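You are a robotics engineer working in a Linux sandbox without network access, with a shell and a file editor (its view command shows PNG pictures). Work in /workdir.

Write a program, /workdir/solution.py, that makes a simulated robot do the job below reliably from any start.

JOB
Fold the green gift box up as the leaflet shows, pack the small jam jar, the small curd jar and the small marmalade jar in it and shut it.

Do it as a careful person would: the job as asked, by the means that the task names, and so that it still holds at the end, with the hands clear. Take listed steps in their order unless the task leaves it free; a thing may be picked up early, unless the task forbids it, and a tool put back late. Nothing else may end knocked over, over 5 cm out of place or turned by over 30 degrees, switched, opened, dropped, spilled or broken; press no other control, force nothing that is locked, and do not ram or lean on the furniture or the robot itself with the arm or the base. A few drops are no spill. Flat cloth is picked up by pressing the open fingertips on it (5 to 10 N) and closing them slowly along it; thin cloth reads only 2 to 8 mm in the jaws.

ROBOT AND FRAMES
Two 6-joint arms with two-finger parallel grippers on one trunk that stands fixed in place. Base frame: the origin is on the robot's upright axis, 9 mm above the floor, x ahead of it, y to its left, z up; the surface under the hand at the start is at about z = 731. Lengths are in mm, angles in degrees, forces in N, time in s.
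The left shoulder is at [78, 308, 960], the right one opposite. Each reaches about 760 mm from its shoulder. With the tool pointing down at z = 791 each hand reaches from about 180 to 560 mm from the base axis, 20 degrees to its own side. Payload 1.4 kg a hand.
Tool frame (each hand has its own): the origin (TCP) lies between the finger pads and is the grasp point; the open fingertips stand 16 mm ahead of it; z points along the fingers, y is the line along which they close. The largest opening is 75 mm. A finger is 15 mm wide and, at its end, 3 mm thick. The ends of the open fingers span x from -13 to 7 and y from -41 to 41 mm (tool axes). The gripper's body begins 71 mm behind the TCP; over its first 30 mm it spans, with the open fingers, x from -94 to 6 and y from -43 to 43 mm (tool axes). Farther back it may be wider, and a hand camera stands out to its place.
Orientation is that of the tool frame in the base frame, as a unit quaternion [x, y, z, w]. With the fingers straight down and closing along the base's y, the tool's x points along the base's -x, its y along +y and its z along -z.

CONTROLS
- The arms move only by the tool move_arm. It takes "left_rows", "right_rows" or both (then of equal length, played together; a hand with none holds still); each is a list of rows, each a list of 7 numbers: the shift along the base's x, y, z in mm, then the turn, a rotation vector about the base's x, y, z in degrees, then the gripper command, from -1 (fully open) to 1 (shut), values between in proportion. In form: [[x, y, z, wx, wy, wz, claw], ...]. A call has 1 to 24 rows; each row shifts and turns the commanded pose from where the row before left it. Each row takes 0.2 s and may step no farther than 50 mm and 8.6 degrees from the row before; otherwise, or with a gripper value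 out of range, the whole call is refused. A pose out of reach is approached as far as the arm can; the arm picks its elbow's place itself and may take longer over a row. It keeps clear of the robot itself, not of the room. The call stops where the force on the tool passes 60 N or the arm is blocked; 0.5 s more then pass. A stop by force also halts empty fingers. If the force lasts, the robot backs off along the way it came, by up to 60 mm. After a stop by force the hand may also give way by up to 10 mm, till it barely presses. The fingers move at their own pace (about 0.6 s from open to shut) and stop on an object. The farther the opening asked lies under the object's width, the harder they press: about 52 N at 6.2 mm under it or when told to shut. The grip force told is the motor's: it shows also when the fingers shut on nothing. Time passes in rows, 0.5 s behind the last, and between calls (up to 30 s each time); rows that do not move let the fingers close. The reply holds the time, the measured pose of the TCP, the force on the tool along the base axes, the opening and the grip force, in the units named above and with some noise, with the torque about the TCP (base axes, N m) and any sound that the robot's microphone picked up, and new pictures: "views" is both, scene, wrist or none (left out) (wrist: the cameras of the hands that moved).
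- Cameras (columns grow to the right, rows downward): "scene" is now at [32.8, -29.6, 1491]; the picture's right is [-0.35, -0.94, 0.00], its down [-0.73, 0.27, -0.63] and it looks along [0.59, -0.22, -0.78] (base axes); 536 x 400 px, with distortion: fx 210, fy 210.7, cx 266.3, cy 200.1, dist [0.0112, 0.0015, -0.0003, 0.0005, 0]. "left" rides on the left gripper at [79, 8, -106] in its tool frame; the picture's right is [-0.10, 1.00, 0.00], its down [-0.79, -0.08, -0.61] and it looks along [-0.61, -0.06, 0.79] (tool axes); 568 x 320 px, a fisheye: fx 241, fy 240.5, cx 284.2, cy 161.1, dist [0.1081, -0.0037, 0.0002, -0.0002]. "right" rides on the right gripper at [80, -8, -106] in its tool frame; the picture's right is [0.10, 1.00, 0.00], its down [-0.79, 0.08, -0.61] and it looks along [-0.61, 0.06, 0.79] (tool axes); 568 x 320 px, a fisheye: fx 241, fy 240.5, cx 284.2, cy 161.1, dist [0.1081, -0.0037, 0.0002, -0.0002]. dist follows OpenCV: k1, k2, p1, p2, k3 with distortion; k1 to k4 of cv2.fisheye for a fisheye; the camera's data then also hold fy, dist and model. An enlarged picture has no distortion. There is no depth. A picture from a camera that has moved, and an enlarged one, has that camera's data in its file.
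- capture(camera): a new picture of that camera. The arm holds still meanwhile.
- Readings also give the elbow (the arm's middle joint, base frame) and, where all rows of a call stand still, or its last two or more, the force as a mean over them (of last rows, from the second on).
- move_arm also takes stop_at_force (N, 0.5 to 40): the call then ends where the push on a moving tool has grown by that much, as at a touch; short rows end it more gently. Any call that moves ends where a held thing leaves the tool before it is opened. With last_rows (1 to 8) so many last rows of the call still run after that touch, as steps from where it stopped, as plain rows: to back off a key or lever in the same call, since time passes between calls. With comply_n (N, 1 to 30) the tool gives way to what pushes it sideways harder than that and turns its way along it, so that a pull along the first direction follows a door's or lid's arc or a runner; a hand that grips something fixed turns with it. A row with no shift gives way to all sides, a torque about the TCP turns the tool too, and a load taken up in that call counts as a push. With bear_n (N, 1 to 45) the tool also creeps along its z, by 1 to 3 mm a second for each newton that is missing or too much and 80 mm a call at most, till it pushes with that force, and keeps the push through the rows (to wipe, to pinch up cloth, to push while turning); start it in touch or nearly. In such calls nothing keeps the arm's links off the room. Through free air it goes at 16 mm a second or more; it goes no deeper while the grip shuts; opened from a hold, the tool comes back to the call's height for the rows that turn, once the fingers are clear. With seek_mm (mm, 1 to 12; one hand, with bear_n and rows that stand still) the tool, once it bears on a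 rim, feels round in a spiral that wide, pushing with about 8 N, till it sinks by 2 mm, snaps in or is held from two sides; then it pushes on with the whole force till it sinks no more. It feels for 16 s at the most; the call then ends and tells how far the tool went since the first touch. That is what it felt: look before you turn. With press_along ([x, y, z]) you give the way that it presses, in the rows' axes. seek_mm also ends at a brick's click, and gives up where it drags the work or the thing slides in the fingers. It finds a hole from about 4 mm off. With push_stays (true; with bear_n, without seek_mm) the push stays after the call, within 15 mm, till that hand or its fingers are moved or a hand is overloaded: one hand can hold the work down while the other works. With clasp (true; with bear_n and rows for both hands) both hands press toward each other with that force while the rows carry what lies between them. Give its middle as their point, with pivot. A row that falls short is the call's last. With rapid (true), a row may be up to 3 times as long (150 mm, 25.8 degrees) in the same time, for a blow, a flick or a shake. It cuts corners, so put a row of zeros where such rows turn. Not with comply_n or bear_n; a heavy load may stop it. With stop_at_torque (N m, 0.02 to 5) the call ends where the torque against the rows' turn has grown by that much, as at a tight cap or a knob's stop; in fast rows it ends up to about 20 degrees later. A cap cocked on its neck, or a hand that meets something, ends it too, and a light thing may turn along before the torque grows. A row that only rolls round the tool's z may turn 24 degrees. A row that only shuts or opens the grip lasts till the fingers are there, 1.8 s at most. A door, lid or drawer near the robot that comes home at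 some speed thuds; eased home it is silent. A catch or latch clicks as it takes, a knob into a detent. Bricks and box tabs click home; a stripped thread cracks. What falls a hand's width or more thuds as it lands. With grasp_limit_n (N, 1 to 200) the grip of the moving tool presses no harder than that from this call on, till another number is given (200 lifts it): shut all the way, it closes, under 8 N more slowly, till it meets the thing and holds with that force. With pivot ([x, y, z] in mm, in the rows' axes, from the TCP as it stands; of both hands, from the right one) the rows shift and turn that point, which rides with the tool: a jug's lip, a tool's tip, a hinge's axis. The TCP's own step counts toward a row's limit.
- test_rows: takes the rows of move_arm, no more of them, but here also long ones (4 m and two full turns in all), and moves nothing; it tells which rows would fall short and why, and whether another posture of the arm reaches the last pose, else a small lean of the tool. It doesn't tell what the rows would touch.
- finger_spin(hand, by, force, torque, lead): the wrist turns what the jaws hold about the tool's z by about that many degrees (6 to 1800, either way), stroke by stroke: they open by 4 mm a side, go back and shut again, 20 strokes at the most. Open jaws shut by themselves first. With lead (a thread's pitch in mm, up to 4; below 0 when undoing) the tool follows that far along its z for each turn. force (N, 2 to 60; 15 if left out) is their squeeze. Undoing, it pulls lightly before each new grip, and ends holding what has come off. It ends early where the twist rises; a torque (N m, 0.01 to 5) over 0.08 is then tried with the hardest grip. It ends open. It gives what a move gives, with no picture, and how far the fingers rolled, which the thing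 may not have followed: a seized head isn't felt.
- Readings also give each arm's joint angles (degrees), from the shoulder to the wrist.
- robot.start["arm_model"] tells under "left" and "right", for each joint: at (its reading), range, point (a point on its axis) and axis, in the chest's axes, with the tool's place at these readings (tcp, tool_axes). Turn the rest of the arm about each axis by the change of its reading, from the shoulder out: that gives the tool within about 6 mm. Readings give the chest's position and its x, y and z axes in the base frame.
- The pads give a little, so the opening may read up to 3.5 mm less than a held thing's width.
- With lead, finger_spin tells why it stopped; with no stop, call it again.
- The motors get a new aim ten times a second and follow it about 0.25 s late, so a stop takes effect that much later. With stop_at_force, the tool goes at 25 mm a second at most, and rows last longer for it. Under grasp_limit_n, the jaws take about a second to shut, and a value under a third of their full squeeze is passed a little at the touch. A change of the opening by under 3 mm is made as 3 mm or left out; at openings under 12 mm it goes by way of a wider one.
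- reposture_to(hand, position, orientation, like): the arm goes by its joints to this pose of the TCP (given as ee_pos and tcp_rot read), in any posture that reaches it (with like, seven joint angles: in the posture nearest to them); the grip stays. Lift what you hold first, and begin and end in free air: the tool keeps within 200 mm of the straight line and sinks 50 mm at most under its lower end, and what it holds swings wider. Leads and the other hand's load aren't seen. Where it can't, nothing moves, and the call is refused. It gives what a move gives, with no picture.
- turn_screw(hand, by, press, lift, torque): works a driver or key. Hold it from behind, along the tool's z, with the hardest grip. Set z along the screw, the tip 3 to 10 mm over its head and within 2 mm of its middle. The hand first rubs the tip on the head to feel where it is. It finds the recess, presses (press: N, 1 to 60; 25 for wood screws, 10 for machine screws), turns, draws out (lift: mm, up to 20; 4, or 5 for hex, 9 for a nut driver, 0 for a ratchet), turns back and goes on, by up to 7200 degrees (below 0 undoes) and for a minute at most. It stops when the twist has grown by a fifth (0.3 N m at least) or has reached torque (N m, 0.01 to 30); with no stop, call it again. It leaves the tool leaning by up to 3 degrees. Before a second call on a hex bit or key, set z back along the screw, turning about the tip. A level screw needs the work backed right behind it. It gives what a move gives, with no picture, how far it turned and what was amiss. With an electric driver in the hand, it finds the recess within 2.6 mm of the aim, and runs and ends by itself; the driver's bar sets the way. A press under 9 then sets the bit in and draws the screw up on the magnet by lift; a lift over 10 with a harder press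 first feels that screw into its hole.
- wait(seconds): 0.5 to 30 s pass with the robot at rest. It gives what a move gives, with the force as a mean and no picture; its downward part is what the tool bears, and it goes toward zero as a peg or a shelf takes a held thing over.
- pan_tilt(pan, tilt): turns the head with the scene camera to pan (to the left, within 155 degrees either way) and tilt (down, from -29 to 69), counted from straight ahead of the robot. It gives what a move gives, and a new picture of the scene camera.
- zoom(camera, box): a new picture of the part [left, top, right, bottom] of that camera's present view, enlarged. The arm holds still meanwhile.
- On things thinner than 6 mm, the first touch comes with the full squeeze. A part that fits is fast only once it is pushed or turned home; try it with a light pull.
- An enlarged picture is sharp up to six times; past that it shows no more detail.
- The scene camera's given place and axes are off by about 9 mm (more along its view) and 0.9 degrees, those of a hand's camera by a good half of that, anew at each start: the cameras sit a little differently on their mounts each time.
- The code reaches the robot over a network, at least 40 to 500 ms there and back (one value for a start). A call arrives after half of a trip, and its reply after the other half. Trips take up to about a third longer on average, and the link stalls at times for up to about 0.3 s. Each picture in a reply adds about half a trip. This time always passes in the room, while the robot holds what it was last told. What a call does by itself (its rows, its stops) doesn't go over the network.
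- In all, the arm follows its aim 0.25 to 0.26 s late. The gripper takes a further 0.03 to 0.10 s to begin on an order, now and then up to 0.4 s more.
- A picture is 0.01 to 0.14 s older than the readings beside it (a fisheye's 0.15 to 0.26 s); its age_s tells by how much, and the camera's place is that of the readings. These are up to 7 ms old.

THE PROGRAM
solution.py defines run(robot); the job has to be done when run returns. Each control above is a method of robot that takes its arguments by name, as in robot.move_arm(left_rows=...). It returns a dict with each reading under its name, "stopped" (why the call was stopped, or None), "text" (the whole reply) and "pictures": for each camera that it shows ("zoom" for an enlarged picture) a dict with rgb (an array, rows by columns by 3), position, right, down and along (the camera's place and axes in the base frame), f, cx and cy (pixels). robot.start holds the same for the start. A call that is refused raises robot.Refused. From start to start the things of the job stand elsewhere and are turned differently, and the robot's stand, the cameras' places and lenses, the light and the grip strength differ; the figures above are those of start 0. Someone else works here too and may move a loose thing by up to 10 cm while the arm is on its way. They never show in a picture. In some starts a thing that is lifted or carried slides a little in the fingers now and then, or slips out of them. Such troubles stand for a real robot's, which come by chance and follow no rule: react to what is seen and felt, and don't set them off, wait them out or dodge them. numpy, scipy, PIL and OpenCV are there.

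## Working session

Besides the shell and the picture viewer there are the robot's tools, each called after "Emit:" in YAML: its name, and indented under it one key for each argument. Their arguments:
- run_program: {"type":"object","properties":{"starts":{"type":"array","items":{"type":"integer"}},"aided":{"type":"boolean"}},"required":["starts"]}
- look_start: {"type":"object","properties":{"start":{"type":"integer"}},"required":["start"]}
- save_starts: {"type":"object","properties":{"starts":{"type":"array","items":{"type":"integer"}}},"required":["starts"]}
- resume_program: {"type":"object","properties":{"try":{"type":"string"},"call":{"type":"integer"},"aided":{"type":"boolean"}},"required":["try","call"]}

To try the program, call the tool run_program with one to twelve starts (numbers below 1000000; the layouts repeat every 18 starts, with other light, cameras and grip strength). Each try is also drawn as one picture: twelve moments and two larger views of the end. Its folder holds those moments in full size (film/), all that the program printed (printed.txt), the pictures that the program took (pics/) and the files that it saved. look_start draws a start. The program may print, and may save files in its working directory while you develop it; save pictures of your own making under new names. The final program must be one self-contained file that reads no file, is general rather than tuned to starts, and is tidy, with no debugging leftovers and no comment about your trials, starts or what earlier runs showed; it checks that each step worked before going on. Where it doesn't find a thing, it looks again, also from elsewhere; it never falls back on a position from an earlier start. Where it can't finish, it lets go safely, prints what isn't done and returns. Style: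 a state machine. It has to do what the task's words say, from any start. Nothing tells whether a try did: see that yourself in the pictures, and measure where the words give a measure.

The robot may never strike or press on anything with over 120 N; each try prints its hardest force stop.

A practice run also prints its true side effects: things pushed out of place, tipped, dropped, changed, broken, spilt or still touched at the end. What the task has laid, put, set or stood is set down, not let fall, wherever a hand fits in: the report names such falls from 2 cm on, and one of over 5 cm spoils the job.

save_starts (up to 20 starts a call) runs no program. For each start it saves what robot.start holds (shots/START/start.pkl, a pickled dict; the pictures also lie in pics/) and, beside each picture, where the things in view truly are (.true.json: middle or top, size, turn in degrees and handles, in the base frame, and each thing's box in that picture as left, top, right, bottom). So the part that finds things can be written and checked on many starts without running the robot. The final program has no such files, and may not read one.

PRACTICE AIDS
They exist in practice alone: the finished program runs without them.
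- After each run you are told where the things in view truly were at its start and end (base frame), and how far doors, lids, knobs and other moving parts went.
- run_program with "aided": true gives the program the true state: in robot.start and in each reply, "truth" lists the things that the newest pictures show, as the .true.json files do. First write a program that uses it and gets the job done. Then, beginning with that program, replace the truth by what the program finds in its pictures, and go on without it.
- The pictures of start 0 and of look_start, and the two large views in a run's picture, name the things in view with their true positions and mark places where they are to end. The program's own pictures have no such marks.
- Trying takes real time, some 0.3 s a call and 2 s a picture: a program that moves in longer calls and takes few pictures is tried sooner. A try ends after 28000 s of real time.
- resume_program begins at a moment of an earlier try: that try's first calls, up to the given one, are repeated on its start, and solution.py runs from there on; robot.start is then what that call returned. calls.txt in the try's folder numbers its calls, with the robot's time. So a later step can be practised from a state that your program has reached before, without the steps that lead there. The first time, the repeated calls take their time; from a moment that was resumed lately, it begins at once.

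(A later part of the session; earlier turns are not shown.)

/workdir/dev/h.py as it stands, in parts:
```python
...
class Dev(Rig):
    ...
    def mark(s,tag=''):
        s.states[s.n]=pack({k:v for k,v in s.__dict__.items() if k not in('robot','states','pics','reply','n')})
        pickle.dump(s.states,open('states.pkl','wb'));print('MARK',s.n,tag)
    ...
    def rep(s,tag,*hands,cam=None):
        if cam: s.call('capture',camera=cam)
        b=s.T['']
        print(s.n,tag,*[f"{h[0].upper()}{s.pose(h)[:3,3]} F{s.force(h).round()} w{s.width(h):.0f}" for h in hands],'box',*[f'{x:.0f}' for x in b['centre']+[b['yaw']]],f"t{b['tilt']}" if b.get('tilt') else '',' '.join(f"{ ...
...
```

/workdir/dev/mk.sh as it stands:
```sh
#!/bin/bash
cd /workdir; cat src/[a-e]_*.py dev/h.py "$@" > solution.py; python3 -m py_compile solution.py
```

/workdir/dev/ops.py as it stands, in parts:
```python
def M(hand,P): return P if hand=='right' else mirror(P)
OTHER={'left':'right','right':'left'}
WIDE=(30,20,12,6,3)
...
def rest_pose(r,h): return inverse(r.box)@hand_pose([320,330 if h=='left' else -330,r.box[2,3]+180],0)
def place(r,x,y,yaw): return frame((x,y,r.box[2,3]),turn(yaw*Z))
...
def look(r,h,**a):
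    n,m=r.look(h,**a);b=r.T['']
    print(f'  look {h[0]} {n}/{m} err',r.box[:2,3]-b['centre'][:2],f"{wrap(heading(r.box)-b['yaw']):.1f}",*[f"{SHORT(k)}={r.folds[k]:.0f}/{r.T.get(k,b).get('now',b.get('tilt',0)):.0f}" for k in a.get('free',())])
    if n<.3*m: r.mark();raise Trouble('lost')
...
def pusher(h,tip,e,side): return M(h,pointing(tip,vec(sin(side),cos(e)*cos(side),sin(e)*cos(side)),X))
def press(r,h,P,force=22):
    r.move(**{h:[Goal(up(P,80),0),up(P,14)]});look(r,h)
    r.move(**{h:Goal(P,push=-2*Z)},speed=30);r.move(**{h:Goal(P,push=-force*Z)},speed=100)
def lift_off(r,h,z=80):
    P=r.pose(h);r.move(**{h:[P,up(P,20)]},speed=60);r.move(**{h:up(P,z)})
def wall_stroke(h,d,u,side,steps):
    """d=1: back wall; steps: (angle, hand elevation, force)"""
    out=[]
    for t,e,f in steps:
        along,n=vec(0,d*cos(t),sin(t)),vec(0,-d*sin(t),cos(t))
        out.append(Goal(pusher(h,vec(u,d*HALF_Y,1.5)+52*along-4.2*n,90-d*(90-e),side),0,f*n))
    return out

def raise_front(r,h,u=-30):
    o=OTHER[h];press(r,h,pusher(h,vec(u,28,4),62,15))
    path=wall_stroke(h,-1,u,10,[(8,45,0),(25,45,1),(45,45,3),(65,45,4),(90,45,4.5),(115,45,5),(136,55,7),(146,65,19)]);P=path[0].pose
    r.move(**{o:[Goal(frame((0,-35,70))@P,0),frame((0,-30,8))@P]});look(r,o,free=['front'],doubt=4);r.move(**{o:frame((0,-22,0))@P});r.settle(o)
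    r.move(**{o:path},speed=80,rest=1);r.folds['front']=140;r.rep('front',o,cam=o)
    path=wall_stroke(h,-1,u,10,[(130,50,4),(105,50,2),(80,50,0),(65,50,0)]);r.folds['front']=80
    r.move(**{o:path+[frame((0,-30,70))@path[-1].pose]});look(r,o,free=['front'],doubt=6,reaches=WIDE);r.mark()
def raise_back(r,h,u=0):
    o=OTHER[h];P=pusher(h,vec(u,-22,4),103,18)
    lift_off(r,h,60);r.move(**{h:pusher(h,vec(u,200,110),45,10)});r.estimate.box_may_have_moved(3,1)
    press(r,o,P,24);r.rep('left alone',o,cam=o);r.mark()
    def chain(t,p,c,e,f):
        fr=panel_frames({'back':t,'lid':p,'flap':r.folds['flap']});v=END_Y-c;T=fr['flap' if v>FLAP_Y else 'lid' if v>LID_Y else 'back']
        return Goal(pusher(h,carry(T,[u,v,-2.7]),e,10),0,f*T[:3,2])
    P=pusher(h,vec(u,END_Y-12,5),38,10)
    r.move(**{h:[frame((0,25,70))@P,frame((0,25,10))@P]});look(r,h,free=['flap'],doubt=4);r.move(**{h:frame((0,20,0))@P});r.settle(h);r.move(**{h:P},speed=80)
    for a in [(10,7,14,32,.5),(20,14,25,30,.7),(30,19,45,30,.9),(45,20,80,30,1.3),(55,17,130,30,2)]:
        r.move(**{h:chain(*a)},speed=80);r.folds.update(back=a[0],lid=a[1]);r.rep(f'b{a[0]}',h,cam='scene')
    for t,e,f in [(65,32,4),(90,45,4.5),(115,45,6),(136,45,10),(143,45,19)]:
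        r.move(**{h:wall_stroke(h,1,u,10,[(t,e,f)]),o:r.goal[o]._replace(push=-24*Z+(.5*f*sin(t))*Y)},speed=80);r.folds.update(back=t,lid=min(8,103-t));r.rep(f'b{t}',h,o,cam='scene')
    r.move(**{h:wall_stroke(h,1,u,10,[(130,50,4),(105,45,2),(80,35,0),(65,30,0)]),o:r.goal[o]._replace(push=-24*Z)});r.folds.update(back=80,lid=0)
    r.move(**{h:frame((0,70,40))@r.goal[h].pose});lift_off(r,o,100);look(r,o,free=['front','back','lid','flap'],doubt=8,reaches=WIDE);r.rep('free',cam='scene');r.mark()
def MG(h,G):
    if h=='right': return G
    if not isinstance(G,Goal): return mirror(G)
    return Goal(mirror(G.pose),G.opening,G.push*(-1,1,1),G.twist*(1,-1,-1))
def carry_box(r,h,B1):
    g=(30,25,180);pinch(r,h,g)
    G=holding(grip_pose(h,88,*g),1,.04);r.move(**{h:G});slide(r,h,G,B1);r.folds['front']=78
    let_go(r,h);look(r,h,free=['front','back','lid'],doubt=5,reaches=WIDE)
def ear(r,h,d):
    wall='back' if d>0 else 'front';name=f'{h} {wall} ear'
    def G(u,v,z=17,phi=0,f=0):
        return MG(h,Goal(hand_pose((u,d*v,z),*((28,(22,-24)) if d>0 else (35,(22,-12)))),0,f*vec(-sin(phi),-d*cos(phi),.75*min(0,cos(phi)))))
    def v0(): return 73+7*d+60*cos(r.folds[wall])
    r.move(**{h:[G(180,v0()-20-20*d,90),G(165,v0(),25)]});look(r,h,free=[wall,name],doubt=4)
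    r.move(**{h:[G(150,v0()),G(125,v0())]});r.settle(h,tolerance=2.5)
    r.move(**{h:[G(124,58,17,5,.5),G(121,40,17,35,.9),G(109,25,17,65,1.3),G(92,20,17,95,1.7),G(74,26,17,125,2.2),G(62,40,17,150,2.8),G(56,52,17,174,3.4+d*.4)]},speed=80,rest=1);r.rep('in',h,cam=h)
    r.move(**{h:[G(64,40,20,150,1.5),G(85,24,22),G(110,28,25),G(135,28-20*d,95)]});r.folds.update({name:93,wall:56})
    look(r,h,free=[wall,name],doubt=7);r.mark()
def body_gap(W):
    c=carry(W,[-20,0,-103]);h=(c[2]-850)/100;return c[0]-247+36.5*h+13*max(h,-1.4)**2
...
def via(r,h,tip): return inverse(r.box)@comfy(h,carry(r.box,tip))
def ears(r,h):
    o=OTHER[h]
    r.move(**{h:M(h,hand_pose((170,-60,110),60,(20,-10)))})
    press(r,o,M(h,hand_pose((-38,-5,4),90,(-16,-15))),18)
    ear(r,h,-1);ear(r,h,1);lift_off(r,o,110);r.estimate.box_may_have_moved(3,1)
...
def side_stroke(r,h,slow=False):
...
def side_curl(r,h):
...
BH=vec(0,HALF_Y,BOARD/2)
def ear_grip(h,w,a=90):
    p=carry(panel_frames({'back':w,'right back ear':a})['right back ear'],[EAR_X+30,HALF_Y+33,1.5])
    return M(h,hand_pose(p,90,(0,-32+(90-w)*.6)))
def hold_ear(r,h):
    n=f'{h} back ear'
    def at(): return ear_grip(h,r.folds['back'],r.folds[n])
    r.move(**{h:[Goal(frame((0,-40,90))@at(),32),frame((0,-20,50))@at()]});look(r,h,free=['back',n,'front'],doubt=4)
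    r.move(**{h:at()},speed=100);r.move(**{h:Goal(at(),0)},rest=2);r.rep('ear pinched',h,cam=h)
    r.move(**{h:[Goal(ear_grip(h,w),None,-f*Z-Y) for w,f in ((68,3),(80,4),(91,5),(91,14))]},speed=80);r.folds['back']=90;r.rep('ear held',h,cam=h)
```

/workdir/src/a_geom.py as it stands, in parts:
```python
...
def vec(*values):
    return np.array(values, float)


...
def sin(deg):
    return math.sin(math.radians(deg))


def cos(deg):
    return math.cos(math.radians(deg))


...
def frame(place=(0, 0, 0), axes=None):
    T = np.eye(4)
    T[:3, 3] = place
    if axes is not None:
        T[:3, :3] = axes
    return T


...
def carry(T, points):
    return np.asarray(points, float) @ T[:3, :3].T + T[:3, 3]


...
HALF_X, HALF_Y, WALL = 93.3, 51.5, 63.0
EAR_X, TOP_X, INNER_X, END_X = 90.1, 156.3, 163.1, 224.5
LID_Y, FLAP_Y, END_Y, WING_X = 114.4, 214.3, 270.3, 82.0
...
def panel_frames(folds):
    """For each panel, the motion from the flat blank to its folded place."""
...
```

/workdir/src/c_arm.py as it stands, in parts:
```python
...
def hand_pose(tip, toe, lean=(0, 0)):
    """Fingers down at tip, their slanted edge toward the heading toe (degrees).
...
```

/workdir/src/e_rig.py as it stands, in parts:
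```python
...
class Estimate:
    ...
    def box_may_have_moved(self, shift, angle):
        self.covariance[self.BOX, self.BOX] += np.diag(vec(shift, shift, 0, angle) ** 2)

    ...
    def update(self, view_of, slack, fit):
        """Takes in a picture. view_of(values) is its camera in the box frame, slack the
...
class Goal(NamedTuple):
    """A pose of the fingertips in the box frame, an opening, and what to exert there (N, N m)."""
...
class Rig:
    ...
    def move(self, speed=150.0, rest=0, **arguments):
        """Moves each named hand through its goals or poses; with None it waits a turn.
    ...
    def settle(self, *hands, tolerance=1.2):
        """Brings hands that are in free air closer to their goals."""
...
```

```bash
cd /workdir && python3 - <<'E'
s=open('dev/ops.py').read()
a=s.index("def raise_front");b=s.index("def MG(")
s=s[:a]+'''def raise_front(r,h,u=-30):
    o=OTHER[h];press(r,h,pusher(h,vec(u,31,4),61,15))
    path=wall_stroke(h,-1,u,10,[(8,45,0),(25,45,1),(45,45,3),(65,45,4),(90,45,4.5),(115,45,5),(136,55,7),(146,60,19),(157,63,27)]);P=path[0].pose
    r.move(**{o:[Goal(frame((0,-35,70))@P,0),frame((0,-30,8))@P]});look(r,o,free=['front'],doubt=4);r.move(**{o:frame((0,-22,0))@P});r.settle(o)
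    r.move(**{o:path},speed=80,rest=2);r.folds['front']=157;r.rep('front',o,cam=o)
    path=wall_stroke(h,-1,u,10,[(148,60,8),(130,50,3),(105,50,1),(85,45,0),(65,45,0)]);r.folds.update({'front':90,'left front ear':-35,'right front ear':-35})
    r.move(**{o:path+[frame((0,-40,70))@path[-1].pose]},speed=100);look(r,o,free=['front','left front ear','right front ear'],doubt=6,reaches=WIDE);r.mark()
def raise_back(r,h,u=0):
    o=OTHER[h];P=pusher(h,vec(u,-20,4),100,18)
    lift_off(r,h,60);r.move(**{h:pusher(h,vec(u,200,110),45,10)});r.estimate.box_may_have_moved(3,1)
    press(r,o,P,22);r.rep('left alone',o,cam=o);r.mark()
    def chain(t,p,c,e,f):
        fr=panel_frames({'back':t,'lid':p,'flap':r.folds['flap']});v=END_Y-c;T=fr['flap' if v>FLAP_Y else 'lid' if v>LID_Y else 'back']
        return Goal(pusher(h,carry(T,[u,v,-2.7]),e,10),0,f*T[:3,2])
    P=pusher(h,vec(u,END_Y-12,5),38,10)
    r.move(**{h:[frame((0,25,70))@P,frame((0,25,10))@P]});look(r,h,free=['flap'],doubt=4);r.move(**{h:frame((0,20,0))@P});r.settle(h)
    r.move(**{h:[P]+[chain(*a) for a in [(10,7,14,32,.5),(20,14,25,30,.7),(30,19,45,30,.9),(45,20,80,30,1.3),(55,17,130,30,2)]]},speed=100)
    steps=[(65,32,4),(90,45,4.5),(115,45,6),(136,52,9),(146,58,21),(157,62,29)];H=r.goal[o]
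    r.move(**{h:wall_stroke(h,1,u,10,steps),o:[H._replace(push=H.push+.35*f*sin(t)*Y) for t,e,f in steps]},speed=80,rest=2);r.folds.update(back=157,lid=-62);r.rep('back',h,o,cam='scene')
    steps=[(148,58,9),(130,50,3),(105,45,1),(85,35,0),(65,30,0)]
    r.move(**{h:wall_stroke(h,1,u,10,steps),o:H},speed=100);r.folds.update({'back':88,'lid':-32,'left back ear':-35,'right back ear':-35})
    r.move(**{h:frame((0,130,30))@r.goal[h].pose});lift_off(r,o,100);r.estimate.box_may_have_moved(3,1);look(r,o,free=['front','back','lid','flap'],doubt=8,reaches=WIDE);r.rep('free',cam='scene');r.mark()
'''+s[b:]
a=s.index("def ear(");b=s.index("def body_gap")
s=s[:a]+'''def ear(r,h,d):
    wall='back' if d>0 else 'front';name=f'{h} {wall} ear'
    def G(u,v,z=17,phi=0,f=0):
        return MG(h,Goal(hand_pose((u,d*v,z),*((30,(22+8*(phi==0),-24+6*(phi==0))) if d>0 else (35,(22,-12)))),0,f*vec(-sin(phi),-d*cos(phi),.6*min(0,cos(phi)))))
    def v0(): return max(60,d*carry(panel_frames(r.folds)[name],[137 if h=='right' else -137,d*96,0])[1])+19+7*d
    r.move(**{h:[G(180,v0()-25-25*d,90),G(165,v0(),25)]});look(r,h,free=[wall,name],doubt=6)
    r.move(**{h:[G(150,v0()),G(117,v0())]});r.settle(h,tolerance=2.5)
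    r.move(**{h:[G(118,75,17,-20,.3),G(124,58,17,5,.7),G(121,40,17,35,1),G(109,25,17,65,1.3),G(92,19,17,95,1.7),G(74,23,17,125,2.2),G(62,37,17,150,2.8),G(56,49,17,174,3.6+d*.5)]},speed=80,rest=1);r.rep('in',h,cam=h)
    r.move(**{h:[G(64,37,18,150,1.5),G(85,22,20),G(110,28,25),G(135,28-20*d,95)]},speed=110);r.folds.update({name:93,wall:72})
    look(r,h,free=[wall,name],doubt=7);r.mark()
'''+s[b:]
a=s.index("def ear_grip(")
s=s[:a]+'''def ear_grip(h,w,a=90):
    p=carry(panel_frames({'back':w,'right back ear':a})['right back ear'],[EAR_X+32,HALF_Y+35,1.5])
    return M(h,hand_pose(p,90,(0,55-w)))
def erect_back(r,h):
    n=f'{h} back ear'
    def at(): return ear_grip(h,r.folds['back'],r.folds[n])
    r.move(**{h:[Goal(frame((0,-20,50))@at(),32),at()]},speed=100);r.move(**{h:Goal(at(),0)},rest=2);r.rep('ear pinched',h,cam=h)
    P=ear_grip(h,96,r.folds[n])
    r.move(**{h:Goal(P,None,-3*Z,.08*X)},speed=80);r.folds['back']=88;r.rep('ear held',h,cam=h)
    r.move(**{h:Goal(P,30)},rest=1);r.move(**{h:frame((0,-40,70))@P});r.estimate.box_may_have_moved(5,2);look(r,h,free=['back','front','lid'],doubt=5,reaches=WIDE)
'''
open('dev/ops.py','w').write(s)
E
cat > dev/e41.py <<'E'
def run(robot):
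    r=Dev(robot,('048_start10',130))
    raise_front(r,'right');raise_back(r,'right')
    r.move(left=rest_pose(r,'left'),right=[via(r,'right',(0,240,230)),via(r,'right',(30,20,240))])
    carry_box(r,'right',place(r,420,0,-90));r.mark()
    ears(r,'right');ears(r,'left');r.mark();erect_back(r,'left');r.mark()
    side_stroke(r,'left');side_curl(r,'left')
E
dev/mk.sh dev/ops.py dev/e41.py && python3 dev/dry.py | grep "gap\|jm\|hands\|body\|cam\|wrist\|Err" | grep -v side_curl | cut -c1-200
```

```text
  ~~ raise_front 137 [-30.  -5.  26.] .hands 36
  ~~ raise_front 139 [ -30. -117.  117.] l.f+:front 0, .hands 37
  ~~ raise_back 153 [  0. -20.   4.] [ 0.  5. 26.] l.f+:front 0, .hands 2
  ~~ raise_back 155 [  0. -20.   4.] [ 0. 77. 47.] l.f+:front 0, l.f-:lid 0, l.body:lid 0, l.body:flap 0, l.wrist:lid 2, l.wrist:flap 0, .hands 3
  ~~ slide 168 [34. 33. 39.] r.f+:front 0, r.f+:back 1, r.f+:lid 1, r.f-:front 1, r.f-:back 0, r.f-:lid 0, r.body:lid 3, r.cam:lid 0, r.cam:flap 0, r.cam:rw 0
  ~~ press 175 [-38.  -5.   4.] l.body:lw 5
  ~~ press 176 [-38.  -5.   4.] l.body:lw 5
  ~~ ear 187 [56. 49. 17.] r.f+:back 0, r.f+:lid 3, r.f+:rbe 0, r.f+:rw 1, r.f-:back 0, r.f-:rbe 0, r.body:rw 0, .hands 33
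  ~~ ear 189 [135.   8.  95.] r.f+:back 0, r.f+:lid 6, r.f+:rbe 0, r.f+:rw 4, r.f-:back 3, r.f-:rbe 2, r.body:rw 0, .hands 35
  ~~ ear 207 [-117.  118.   17.] l.f-:lw 5, l.body:lw 1
  ~~ ear 208 [-56.  49.  17.] l.f+:lbe 0, l.f-:back 4, l.f-:lbe 2, l.f-:lw 4, .hands 33
  ~~ ear 210 [-135.    8.   95.] .hands 35
  ~~ side_stroke 243 [-55. -10.  42.] l.f+:li 0, l.f-:li 0, .hands 39
```

```bash
cd /workdir && sed -i 's/P=pusher(h,vec(u,-20,4),100,18)/P=pusher(h,vec(u,-24,4),107,18)/; s/(136,52,9),(146,58,21),(157,62,29)\]/(136,48,9),(146,50,21),(157,53,29)]/; s/steps=\[(148,58,9),(130,50,3)/steps=[(148,52,9),(130,48,3)/; s/hand_pose((-38,-5,4),90,(-16,-15))/hand_pose((-42,-5,4),90,(-16,-20))/' dev/ops.py && dev/mk.sh dev/ops.py dev/e41.py && python3 dev/dry.py | grep "gap\|jm\|hands" | grep -o "~~ [a-z_]* [0-9]*\|[a-z.]*\(gap\|jm\|hands\) -\?[0-9]*" | tr '\n' ' '
```

```text
~~ raise_front 137 .hands 36 ~~ raise_front 139 .hands 37 ~~ raise_back 153 .hands 26 ~~ raise_back 155 .hands 27 ~~ ear 187 .hands 37 ~~ ear 189 .hands 39 ~~ ear 208 .hands 37 ~~ ear 210 .hands 39 ~~ side_stroke 243 .hands 39 
```

Emit:
resume_program:
  try: "048_start10"
  call: 130
  aided: true

```text
start 10: the program crashed; ended at 303 s after 62 calls; force stops 0; side effects: preserves box is still touched; picture: runs/064_start10/film.png
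truly, at the start (base frame, mm): green gift box middle [378.0, 13.0, 750.0], turned -66.0 degrees; small jam jar middle [547.0, 221.0, 768.0], turned -179.0 degrees; green gift box inside top [381.0, 14.0, 751.0], turned -66.0 degrees; small curd jar middle [448.0, 307.0, 768.0], turned 30.0 degrees; small marmalade jar middle [609.0, -188.0, 768.0], turned 60.0 degrees; green gift box right front ear middle [350.0, -124.0, 750.0], turned to -0.0 degrees (shut 90.0, open 0.0); green gift box front wall middle [302.0, -22.0, 750.0], turned to 0.0 degrees (shut 90.0, open 0.0); green gift box right outer wall middle [429.0, -101.0, 750.0], turned to -0.0 degrees (shut 90.0, open 0.0); green gift box right wall top middle [444.0, -133.0, 750.0], turned to -0.0 degrees (shut 90.0, open 0.0); green gift box right inner wall middle [458.0, -164.0, 750.0], turned to -0.0 degrees (shut 90.0, open 0.0); green gift box right back ear middle [498.0, -56.0, 750.0], turned to 0.0 degrees (shut 90.0, open 0.0); green gift box left front ear middle [257.0, 81.0, 750.0], turned to -0.0 degrees (shut 90.0, open 0.0); green gift box back wall middle [454.0, 47.0, 750.0], turned to -0.0 degrees (shut 90.0, open 0.0); green gift box left outer wall middle [326.0, 126.0, 750.0], turned to -0.0 degrees (shut 90.0, open 0.0); green gift box left wall top middle [312.0, 158.0, 750.0], turned to -0.0 degrees (shut 90.0, open 0.0); green gift box left back ear middle [406.0, 149.0, 750.0], turned to 0.0 degrees (shut 90.0, open 0.0)
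truly, at the end (base frame, mm): green gift box middle [404.0, 16.0, 750.0], turned -95.0 degrees; small jam jar middle [500.0, 449.0, 768.0], turned -150.0 degrees; green gift box inside top [408.0, 16.0, 751.0], turned -95.0 degrees; small marmalade jar middle [460.0, -416.0, 768.0], turned -8.0 degrees; green gift box front wall middle [347.0, 21.0, 780.0], turned to 79.3 degrees (shut 90.0, open 0.0); green gift box left outer wall middle [414.0, 140.0, 750.0], turned to 0.2 degrees (shut 90.0, open 0.0); green gift box left front ear middle [343.0, 129.0, 777.0], turned to -36.3 degrees (shut 90.0, open 0.0); green gift box right front ear middle [362.0, -73.0, 783.0], turned to 85.5 degrees (shut 90.0, open 0.0); green gift box back wall middle [481.0, 10.0, 768.0], turned to 35.5 degrees (shut 90.0, open 0.0); green gift box left back ear middle [489.0, 122.0, 767.0], turned to 0.1 degrees (shut 90.0, open 0.0); green gift box left wall top middle [417.0, 175.0, 750.0], turned to 0.0 degrees (shut 90.0, open 0.0); green gift box right outer wall middle [394.0, -109.0, 750.0], turned to 0.2 degrees (shut 90.0, open 0.0); green gift box right wall top middle [391.0, -143.0, 750.0], turned to -0.0 degrees (shut 90.0, open 0.0); green gift box right inner wall middle [388.0, -177.0, 750.0], turned to -0.0 degrees (shut 90.0, open 0.0); green gift box left inner wall middle [420.0, 209.0, 750.0], turned to -0.0 degrees (shut 90.0, open 0.0); green gift box right back ear middle [471.0, -103.0, 767.0], turned to 0.1 degrees (shut 90.0, open 0.0)
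truly, parts that move: green gift box right front ear turns from 90 (shut) to 0 (open) degrees: -0 at the start, -75.9 to 155.6 on the way, 85.5 at the end; green gift box front wall turns from 90 (shut) to 0 (open) degrees: 0 at the start, 0 to 160.7 on the way, 79.3 at the end; green gift box right outer wall turns from 90 (shut) to 0 (open) degrees: -0 at the start, -0 to 0.4 on the way, 0.2 at the end; green gift box right wall top turns from 90 (shut) to 0 (open) degrees: -0 at the start, -0 to -0 on the way, -0 at the end; green gift box right inner wall turns from 90 (shut) to 0 (open) degrees: -0 at the start, -0 to -0 on the way, -0 at the end; green gift box right back ear turns from 90 (shut) to 0 (open) degrees: 0 at the start, 0 to 0.1 on the way, 0.1 at the end; green gift box left front ear turns from 90 (shut) to 0 (open) degrees: -0 at the start, -75.9 to 0.1 on the way, -36.3 at the end; green gift box back wall turns from 90 (shut) to 0 (open) degrees: -0 at the start, -0 to 78.2 on the way, 35.5 at the end
ront=74/78 back=87/39 lid=-40/35 flap=26/-2
168 free box 394 35 750 -171  front=78 lid=35 flap=-2 rfe=-33 back=39 lfe=-32
MARK 168 
  ! 169 None hardest press of base, trunk or arm so far: 36 N
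  ! 170 None hardest press of base, trunk or arm so far: 36 N
  look r 105/266 err [-4.3 -9. ] 2.0 front=73/78
  ! 172 None hardest press of base, trunk or arm so far: 36 N
  ! 173 None hardest press of base, trunk or arm so far: 36 N
174 pinched R[ 32.1 -69.6  41.2] F[-0.  0. -3.] w3 box 395 50 750 -169  front=93 rfe=-33 back=37 lfe=-32 lid=33
  ! 175 None hardest press of base, trunk or arm so far: 36 N
  ! 176 None hardest press of base, trunk or arm so far: 36 N
  ! 177 None hardest press of base, trunk or arm so far: 36 N
  ! 178 None hardest press of base, trunk or arm so far: 36 N
  look r 178/284 err [  3.3 -11.1] 0.1 front=87/86 back=82/36 lid=-41/33
MARK 179 
  ! 180 None hardest press of base, trunk or arm so far: 36 N
  ! 181 None hardest press of base, trunk or arm so far: 36 N
  look l 164/379 err [ 2.1 -5.2] 0.4
  ! 183 None hardest press of base, trunk or arm so far: 36 N
  ! 184 None hardest press of base, trunk or arm so far: 36 N
  ! 185 None hardest press of base, trunk or arm so far: 36 N
  look r 123/233 err [ 0.6 -2.4] 0.4 front=87/86 rfe=-34/-33
  ! 187 None hardest press of base, trunk or arm so far: 36 N
  ! 188 None hardest press of base, trunk or arm so far: 36 N
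  ! 189 None hardest press of base, trunk or arm so far: 36 N
190 in R[ 63.3 -48.   19.6] F[-4. -3. -5.] w0 box 404 16 750 -95  rfe=156 front=79 lfe=-36 back=36
  ! 191 None hardest press of base, trunk or arm so far: 36 N
  look r 78/329 err [ 7.3 -2.3] 5.4 front=70/79 rfe=90/86
MARK 192 
Traceback (most recent call last):
  File "solution.py", line 1016, in run
    ears(r,'right');ears(r,'left');r.mark();erect_back(r,'left');r.mark()
    ~~~~^^^^^^^^^^^
  File "solution.py", line 963, in ears
    ear(r,h,-1);ear(r,h,1);lift_off(r,o,110);r.estimate.box_may_have_moved(3,1)
    ~~~^^^^^^^^
  File "solution.py", line 951, in ear
    look(r,h,free=[wall,name],doubt=7);r.mark()
    ~~~~^^^^^^^^^^^^^^^^^^^^^^^^^^^^^^
  File "solution.py", line 841, in look
    if n<.3*m: r.mark();raise Trouble('lost')
                        ^^^^^^^^^^^^^^^^^^^^^
<run_path>.Trouble: lost
```

```bash
cd /workdir && ls && wc -l src/*.py dev/*.py && cat src/a_geom.py
```

```text
__pycache__
dev
pics
runs
shots
solution.py
src
start0
view
   144 src/a_geom.py
    94 src/b_cam.py
   121 src/c_arm.py
   140 src/d_see.py
   238 src/e_rig.py
    55 dev/base.py
    20 dev/cal1.py
    22 dev/cal2.py
    77 dev/chk.py
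    91 dev/d_see_old.py
    73 dev/dry.py
    20 dev/e1.py
    17 dev/e10.py
    20 dev/e11.py
    13 dev/e12.py
    10 dev/e13.py
    14 dev/e14.py
    11 dev/e15.py
    22 dev/e16.py
    24 dev/e17.py
    34 dev/e18.py
     5 dev/e19.py
    20 dev/e2.py
    20 dev/e20.py
     5 dev/e21.py
     5 dev/e22.py
    20 dev/e23.py
     7 dev/e24.py
    14 dev/e25.py
    17 dev/e26.py
     3 dev/e27.py
    11 dev/e28.py
     8 dev/e29.py
    28 dev/e3.py
     3 dev/e30.py
    19 dev/e31.py
    15 dev/e32.py
    19 dev/e33.py
     3 dev/e34.py
     7 dev/e35.py
     5 dev/e36.py
     3 dev/e37.py
     3 dev/e38.py
     6 dev/e39.py
    20 dev/e4.py
    10 dev/e40.py
     7 dev/e41.py
    19 dev/e5.py
    12 dev/e6.py
    21 dev/e7.py
    18 dev/e8.py
    14 dev/e9.py
    17 dev/fing.py
    56 dev/fing2.py
    21 dev/geo0.py
    25 dev/gr.py
    70 dev/h.py
    12 dev/kid.py
     4 dev/ll.py
    17 dev/lv.py
    15 dev/montage.py
    10 dev/off.py
   203 dev/ops.py
   103 dev/ops_old.py
    15 dev/ortho.py
    25 dev/outl.py
    23 dev/probe_an.py
    14 dev/probe_an2.py
    19 dev/probe_an3.py
    12 dev/pv.py
    22 dev/sag.py
    21 dev/sag2.py
    48 dev/sil.py
    20 dev/top.py
    20 dev/top2.py
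    13 dev/top3.py
  2432 total
import math
from typing import NamedTuple

import cv2
import numpy as np
from scipy.spatial.transform import Rotation

X, Y, Z = np.eye(3)
HANDS = ("left", "right")


class Trouble(Exception):
    """A step didn't go as planned."""


# ---------------------------------------------------------------- frames

def vec(*values):
    return np.array(values, float)


def unit(v):
    return np.asarray(v, float) / np.linalg.norm(v)


def sin(deg):
    return math.sin(math.radians(deg))


def cos(deg):
    return math.cos(math.radians(deg))


def wrap(deg):
    return (deg + 180.0) % 360.0 - 180.0


def turn(rotation_vector):
    """Rotation matrix of a rotation vector in degrees."""
    return cv2.Rodrigues(np.radians(np.asarray(rotation_vector, float)))[0]


def turn_of(matrix):
    """Rotation vector, in degrees, of a rotation matrix."""
    return np.degrees(Rotation.from_matrix(matrix).as_rotvec())


def frame(place=(0, 0, 0), axes=None):
    T = np.eye(4)
    T[:3, 3] = place
    if axes is not None:
        T[:3, :3] = axes
    return T


def about(point, rotation_vector):
    """The motion that turns space about an axis through the point."""
    R = turn(rotation_vector)
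    return frame(point - R @ point, R)


def inverse(T):
    return frame(-T[:3, :3].T @ T[:3, 3], T[:3, :3].T)


def carry(T, points):
    return np.asarray(points, float) @ T[:3, :3].T + T[:3, 3]


def heading(T):
    return math.degrees(math.atan2(T[1, 0], T[0, 0]))


# ---------------------------------------------------------------- the box
# Box frame: origin on the table under the middle of the bottom, x along the
# front wall to its right end, y toward the lid, z up. Outlines are those of
# the flat blank.

BOARD = 3.0
HALF_X, HALF_Y, WALL = 93.3, 51.5, 63.0
EAR_X, TOP_X, INNER_X, END_X = 90.1, 156.3, 163.1, 224.5
LID_Y, FLAP_Y, END_Y, WING_X = 114.4, 214.3, 270.3, 82.0


def both_halves(half):
    return half + [(-x, y) for x, y in reversed(half)]


def blank_panels():
    """name: (parent, point on the hinge, hinge axis, outline)

    The front wall and the bottom both turn about their common crease, which stays on the table.
    """
    ear = [(EAR_X, 55), (133.5, 55), (137.3, 59), (137.3, 96), (112.7, 110.3), (EAR_X, 111.8)]
    wing = [(WING_X, 117.5), (91, 118.5), (102.3, 123), (109, 127.5), (119, 137), (127.6, 147),
            (136, 159), (136, 187.6), (WING_X, 206.6)]
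    inner = [(INNER_X, 48), (END_X, 45.2), (END_X, -45.2), (INNER_X, -48)]
    panels = {
        "bottom": ("table", (0, -HALF_Y), X, both_halves([(HALF_X, -HALF_Y), (HALF_X, HALF_Y)])),
        "front": ("table", (0, -HALF_Y), -X, both_halves(
            [(4.2, -104), (9.4, -108.3), (11.3, -LID_Y), (90.3, -LID_Y), (90.3, -HALF_Y)])),
        "back": ("bottom", (0, HALF_Y), X, both_halves([(90.3, HALF_Y), (90.3, LID_Y)])),
        "lid": ("back", (0, LID_Y), X, both_halves([(82.5, LID_Y), (82.5, FLAP_Y)])),
        "flap": ("lid", (0, FLAP_Y), X, both_halves(
            [(77.2, FLAP_Y), (77.2, 249), (75.6, 257), (70.7, 264), (64, 268.5), (55, END_Y)])),
    }
    for side, s in (("left", -1), ("right", 1)):
        def add(name, parent, hinge, outline):
            panels[f"{side} {name}"] = (parent, (s * hinge, 0), -s * Y,
                                        [(s * x, y) for x, y in outline])
        add("front ear", "front", EAR_X, [(x, -y) for x, y in ear])
        add("back ear", "back", EAR_X, ear)
        add("wing", "lid", WING_X, wing)
        add("outer", "bottom", HALF_X, [(HALF_X, 52.2), (TOP_X, 52.2), (TOP_X, -52.2), (HALF_X, -52.2)])
        add("top", f"{side} outer", TOP_X, [(TOP_X, 48.2), (INNER_X, 48), (INNER_X, -48), (TOP_X, -48.2)])
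        add("inner", f"{side} top", INNER_X, inner)
    return panels


PANELS = blank_panels()


def panel_frames(folds):
    """For each panel, the motion from the flat blank to its folded place."""
    frames = {}
    for name, (parent, point, axis, _) in PANELS.items():
        fold = about(vec(*point, BOARD / 2), axis * folds.get(name, 0.0))
        frames[name] = fold if parent == "table" else frames[parent] @ fold
    return frames


def along_outline(corners, spacing):
    """Points along a closed outline, and the outline's direction at each."""
    corners = np.asarray(corners, float)
    points, directions = [], []
    for a, b in zip(corners, np.roll(corners, -1, 0)):
        count = max(1, round(np.linalg.norm(b - a) / spacing))
        points += [a + (b - a) * (i + 0.5) / count for i in range(count)]
        directions += [unit(b - a)] * count
    return np.array(points), np.array(directions)


def at_height(points, z):
    return np.column_stack([points, np.full(len(points), z)])
```

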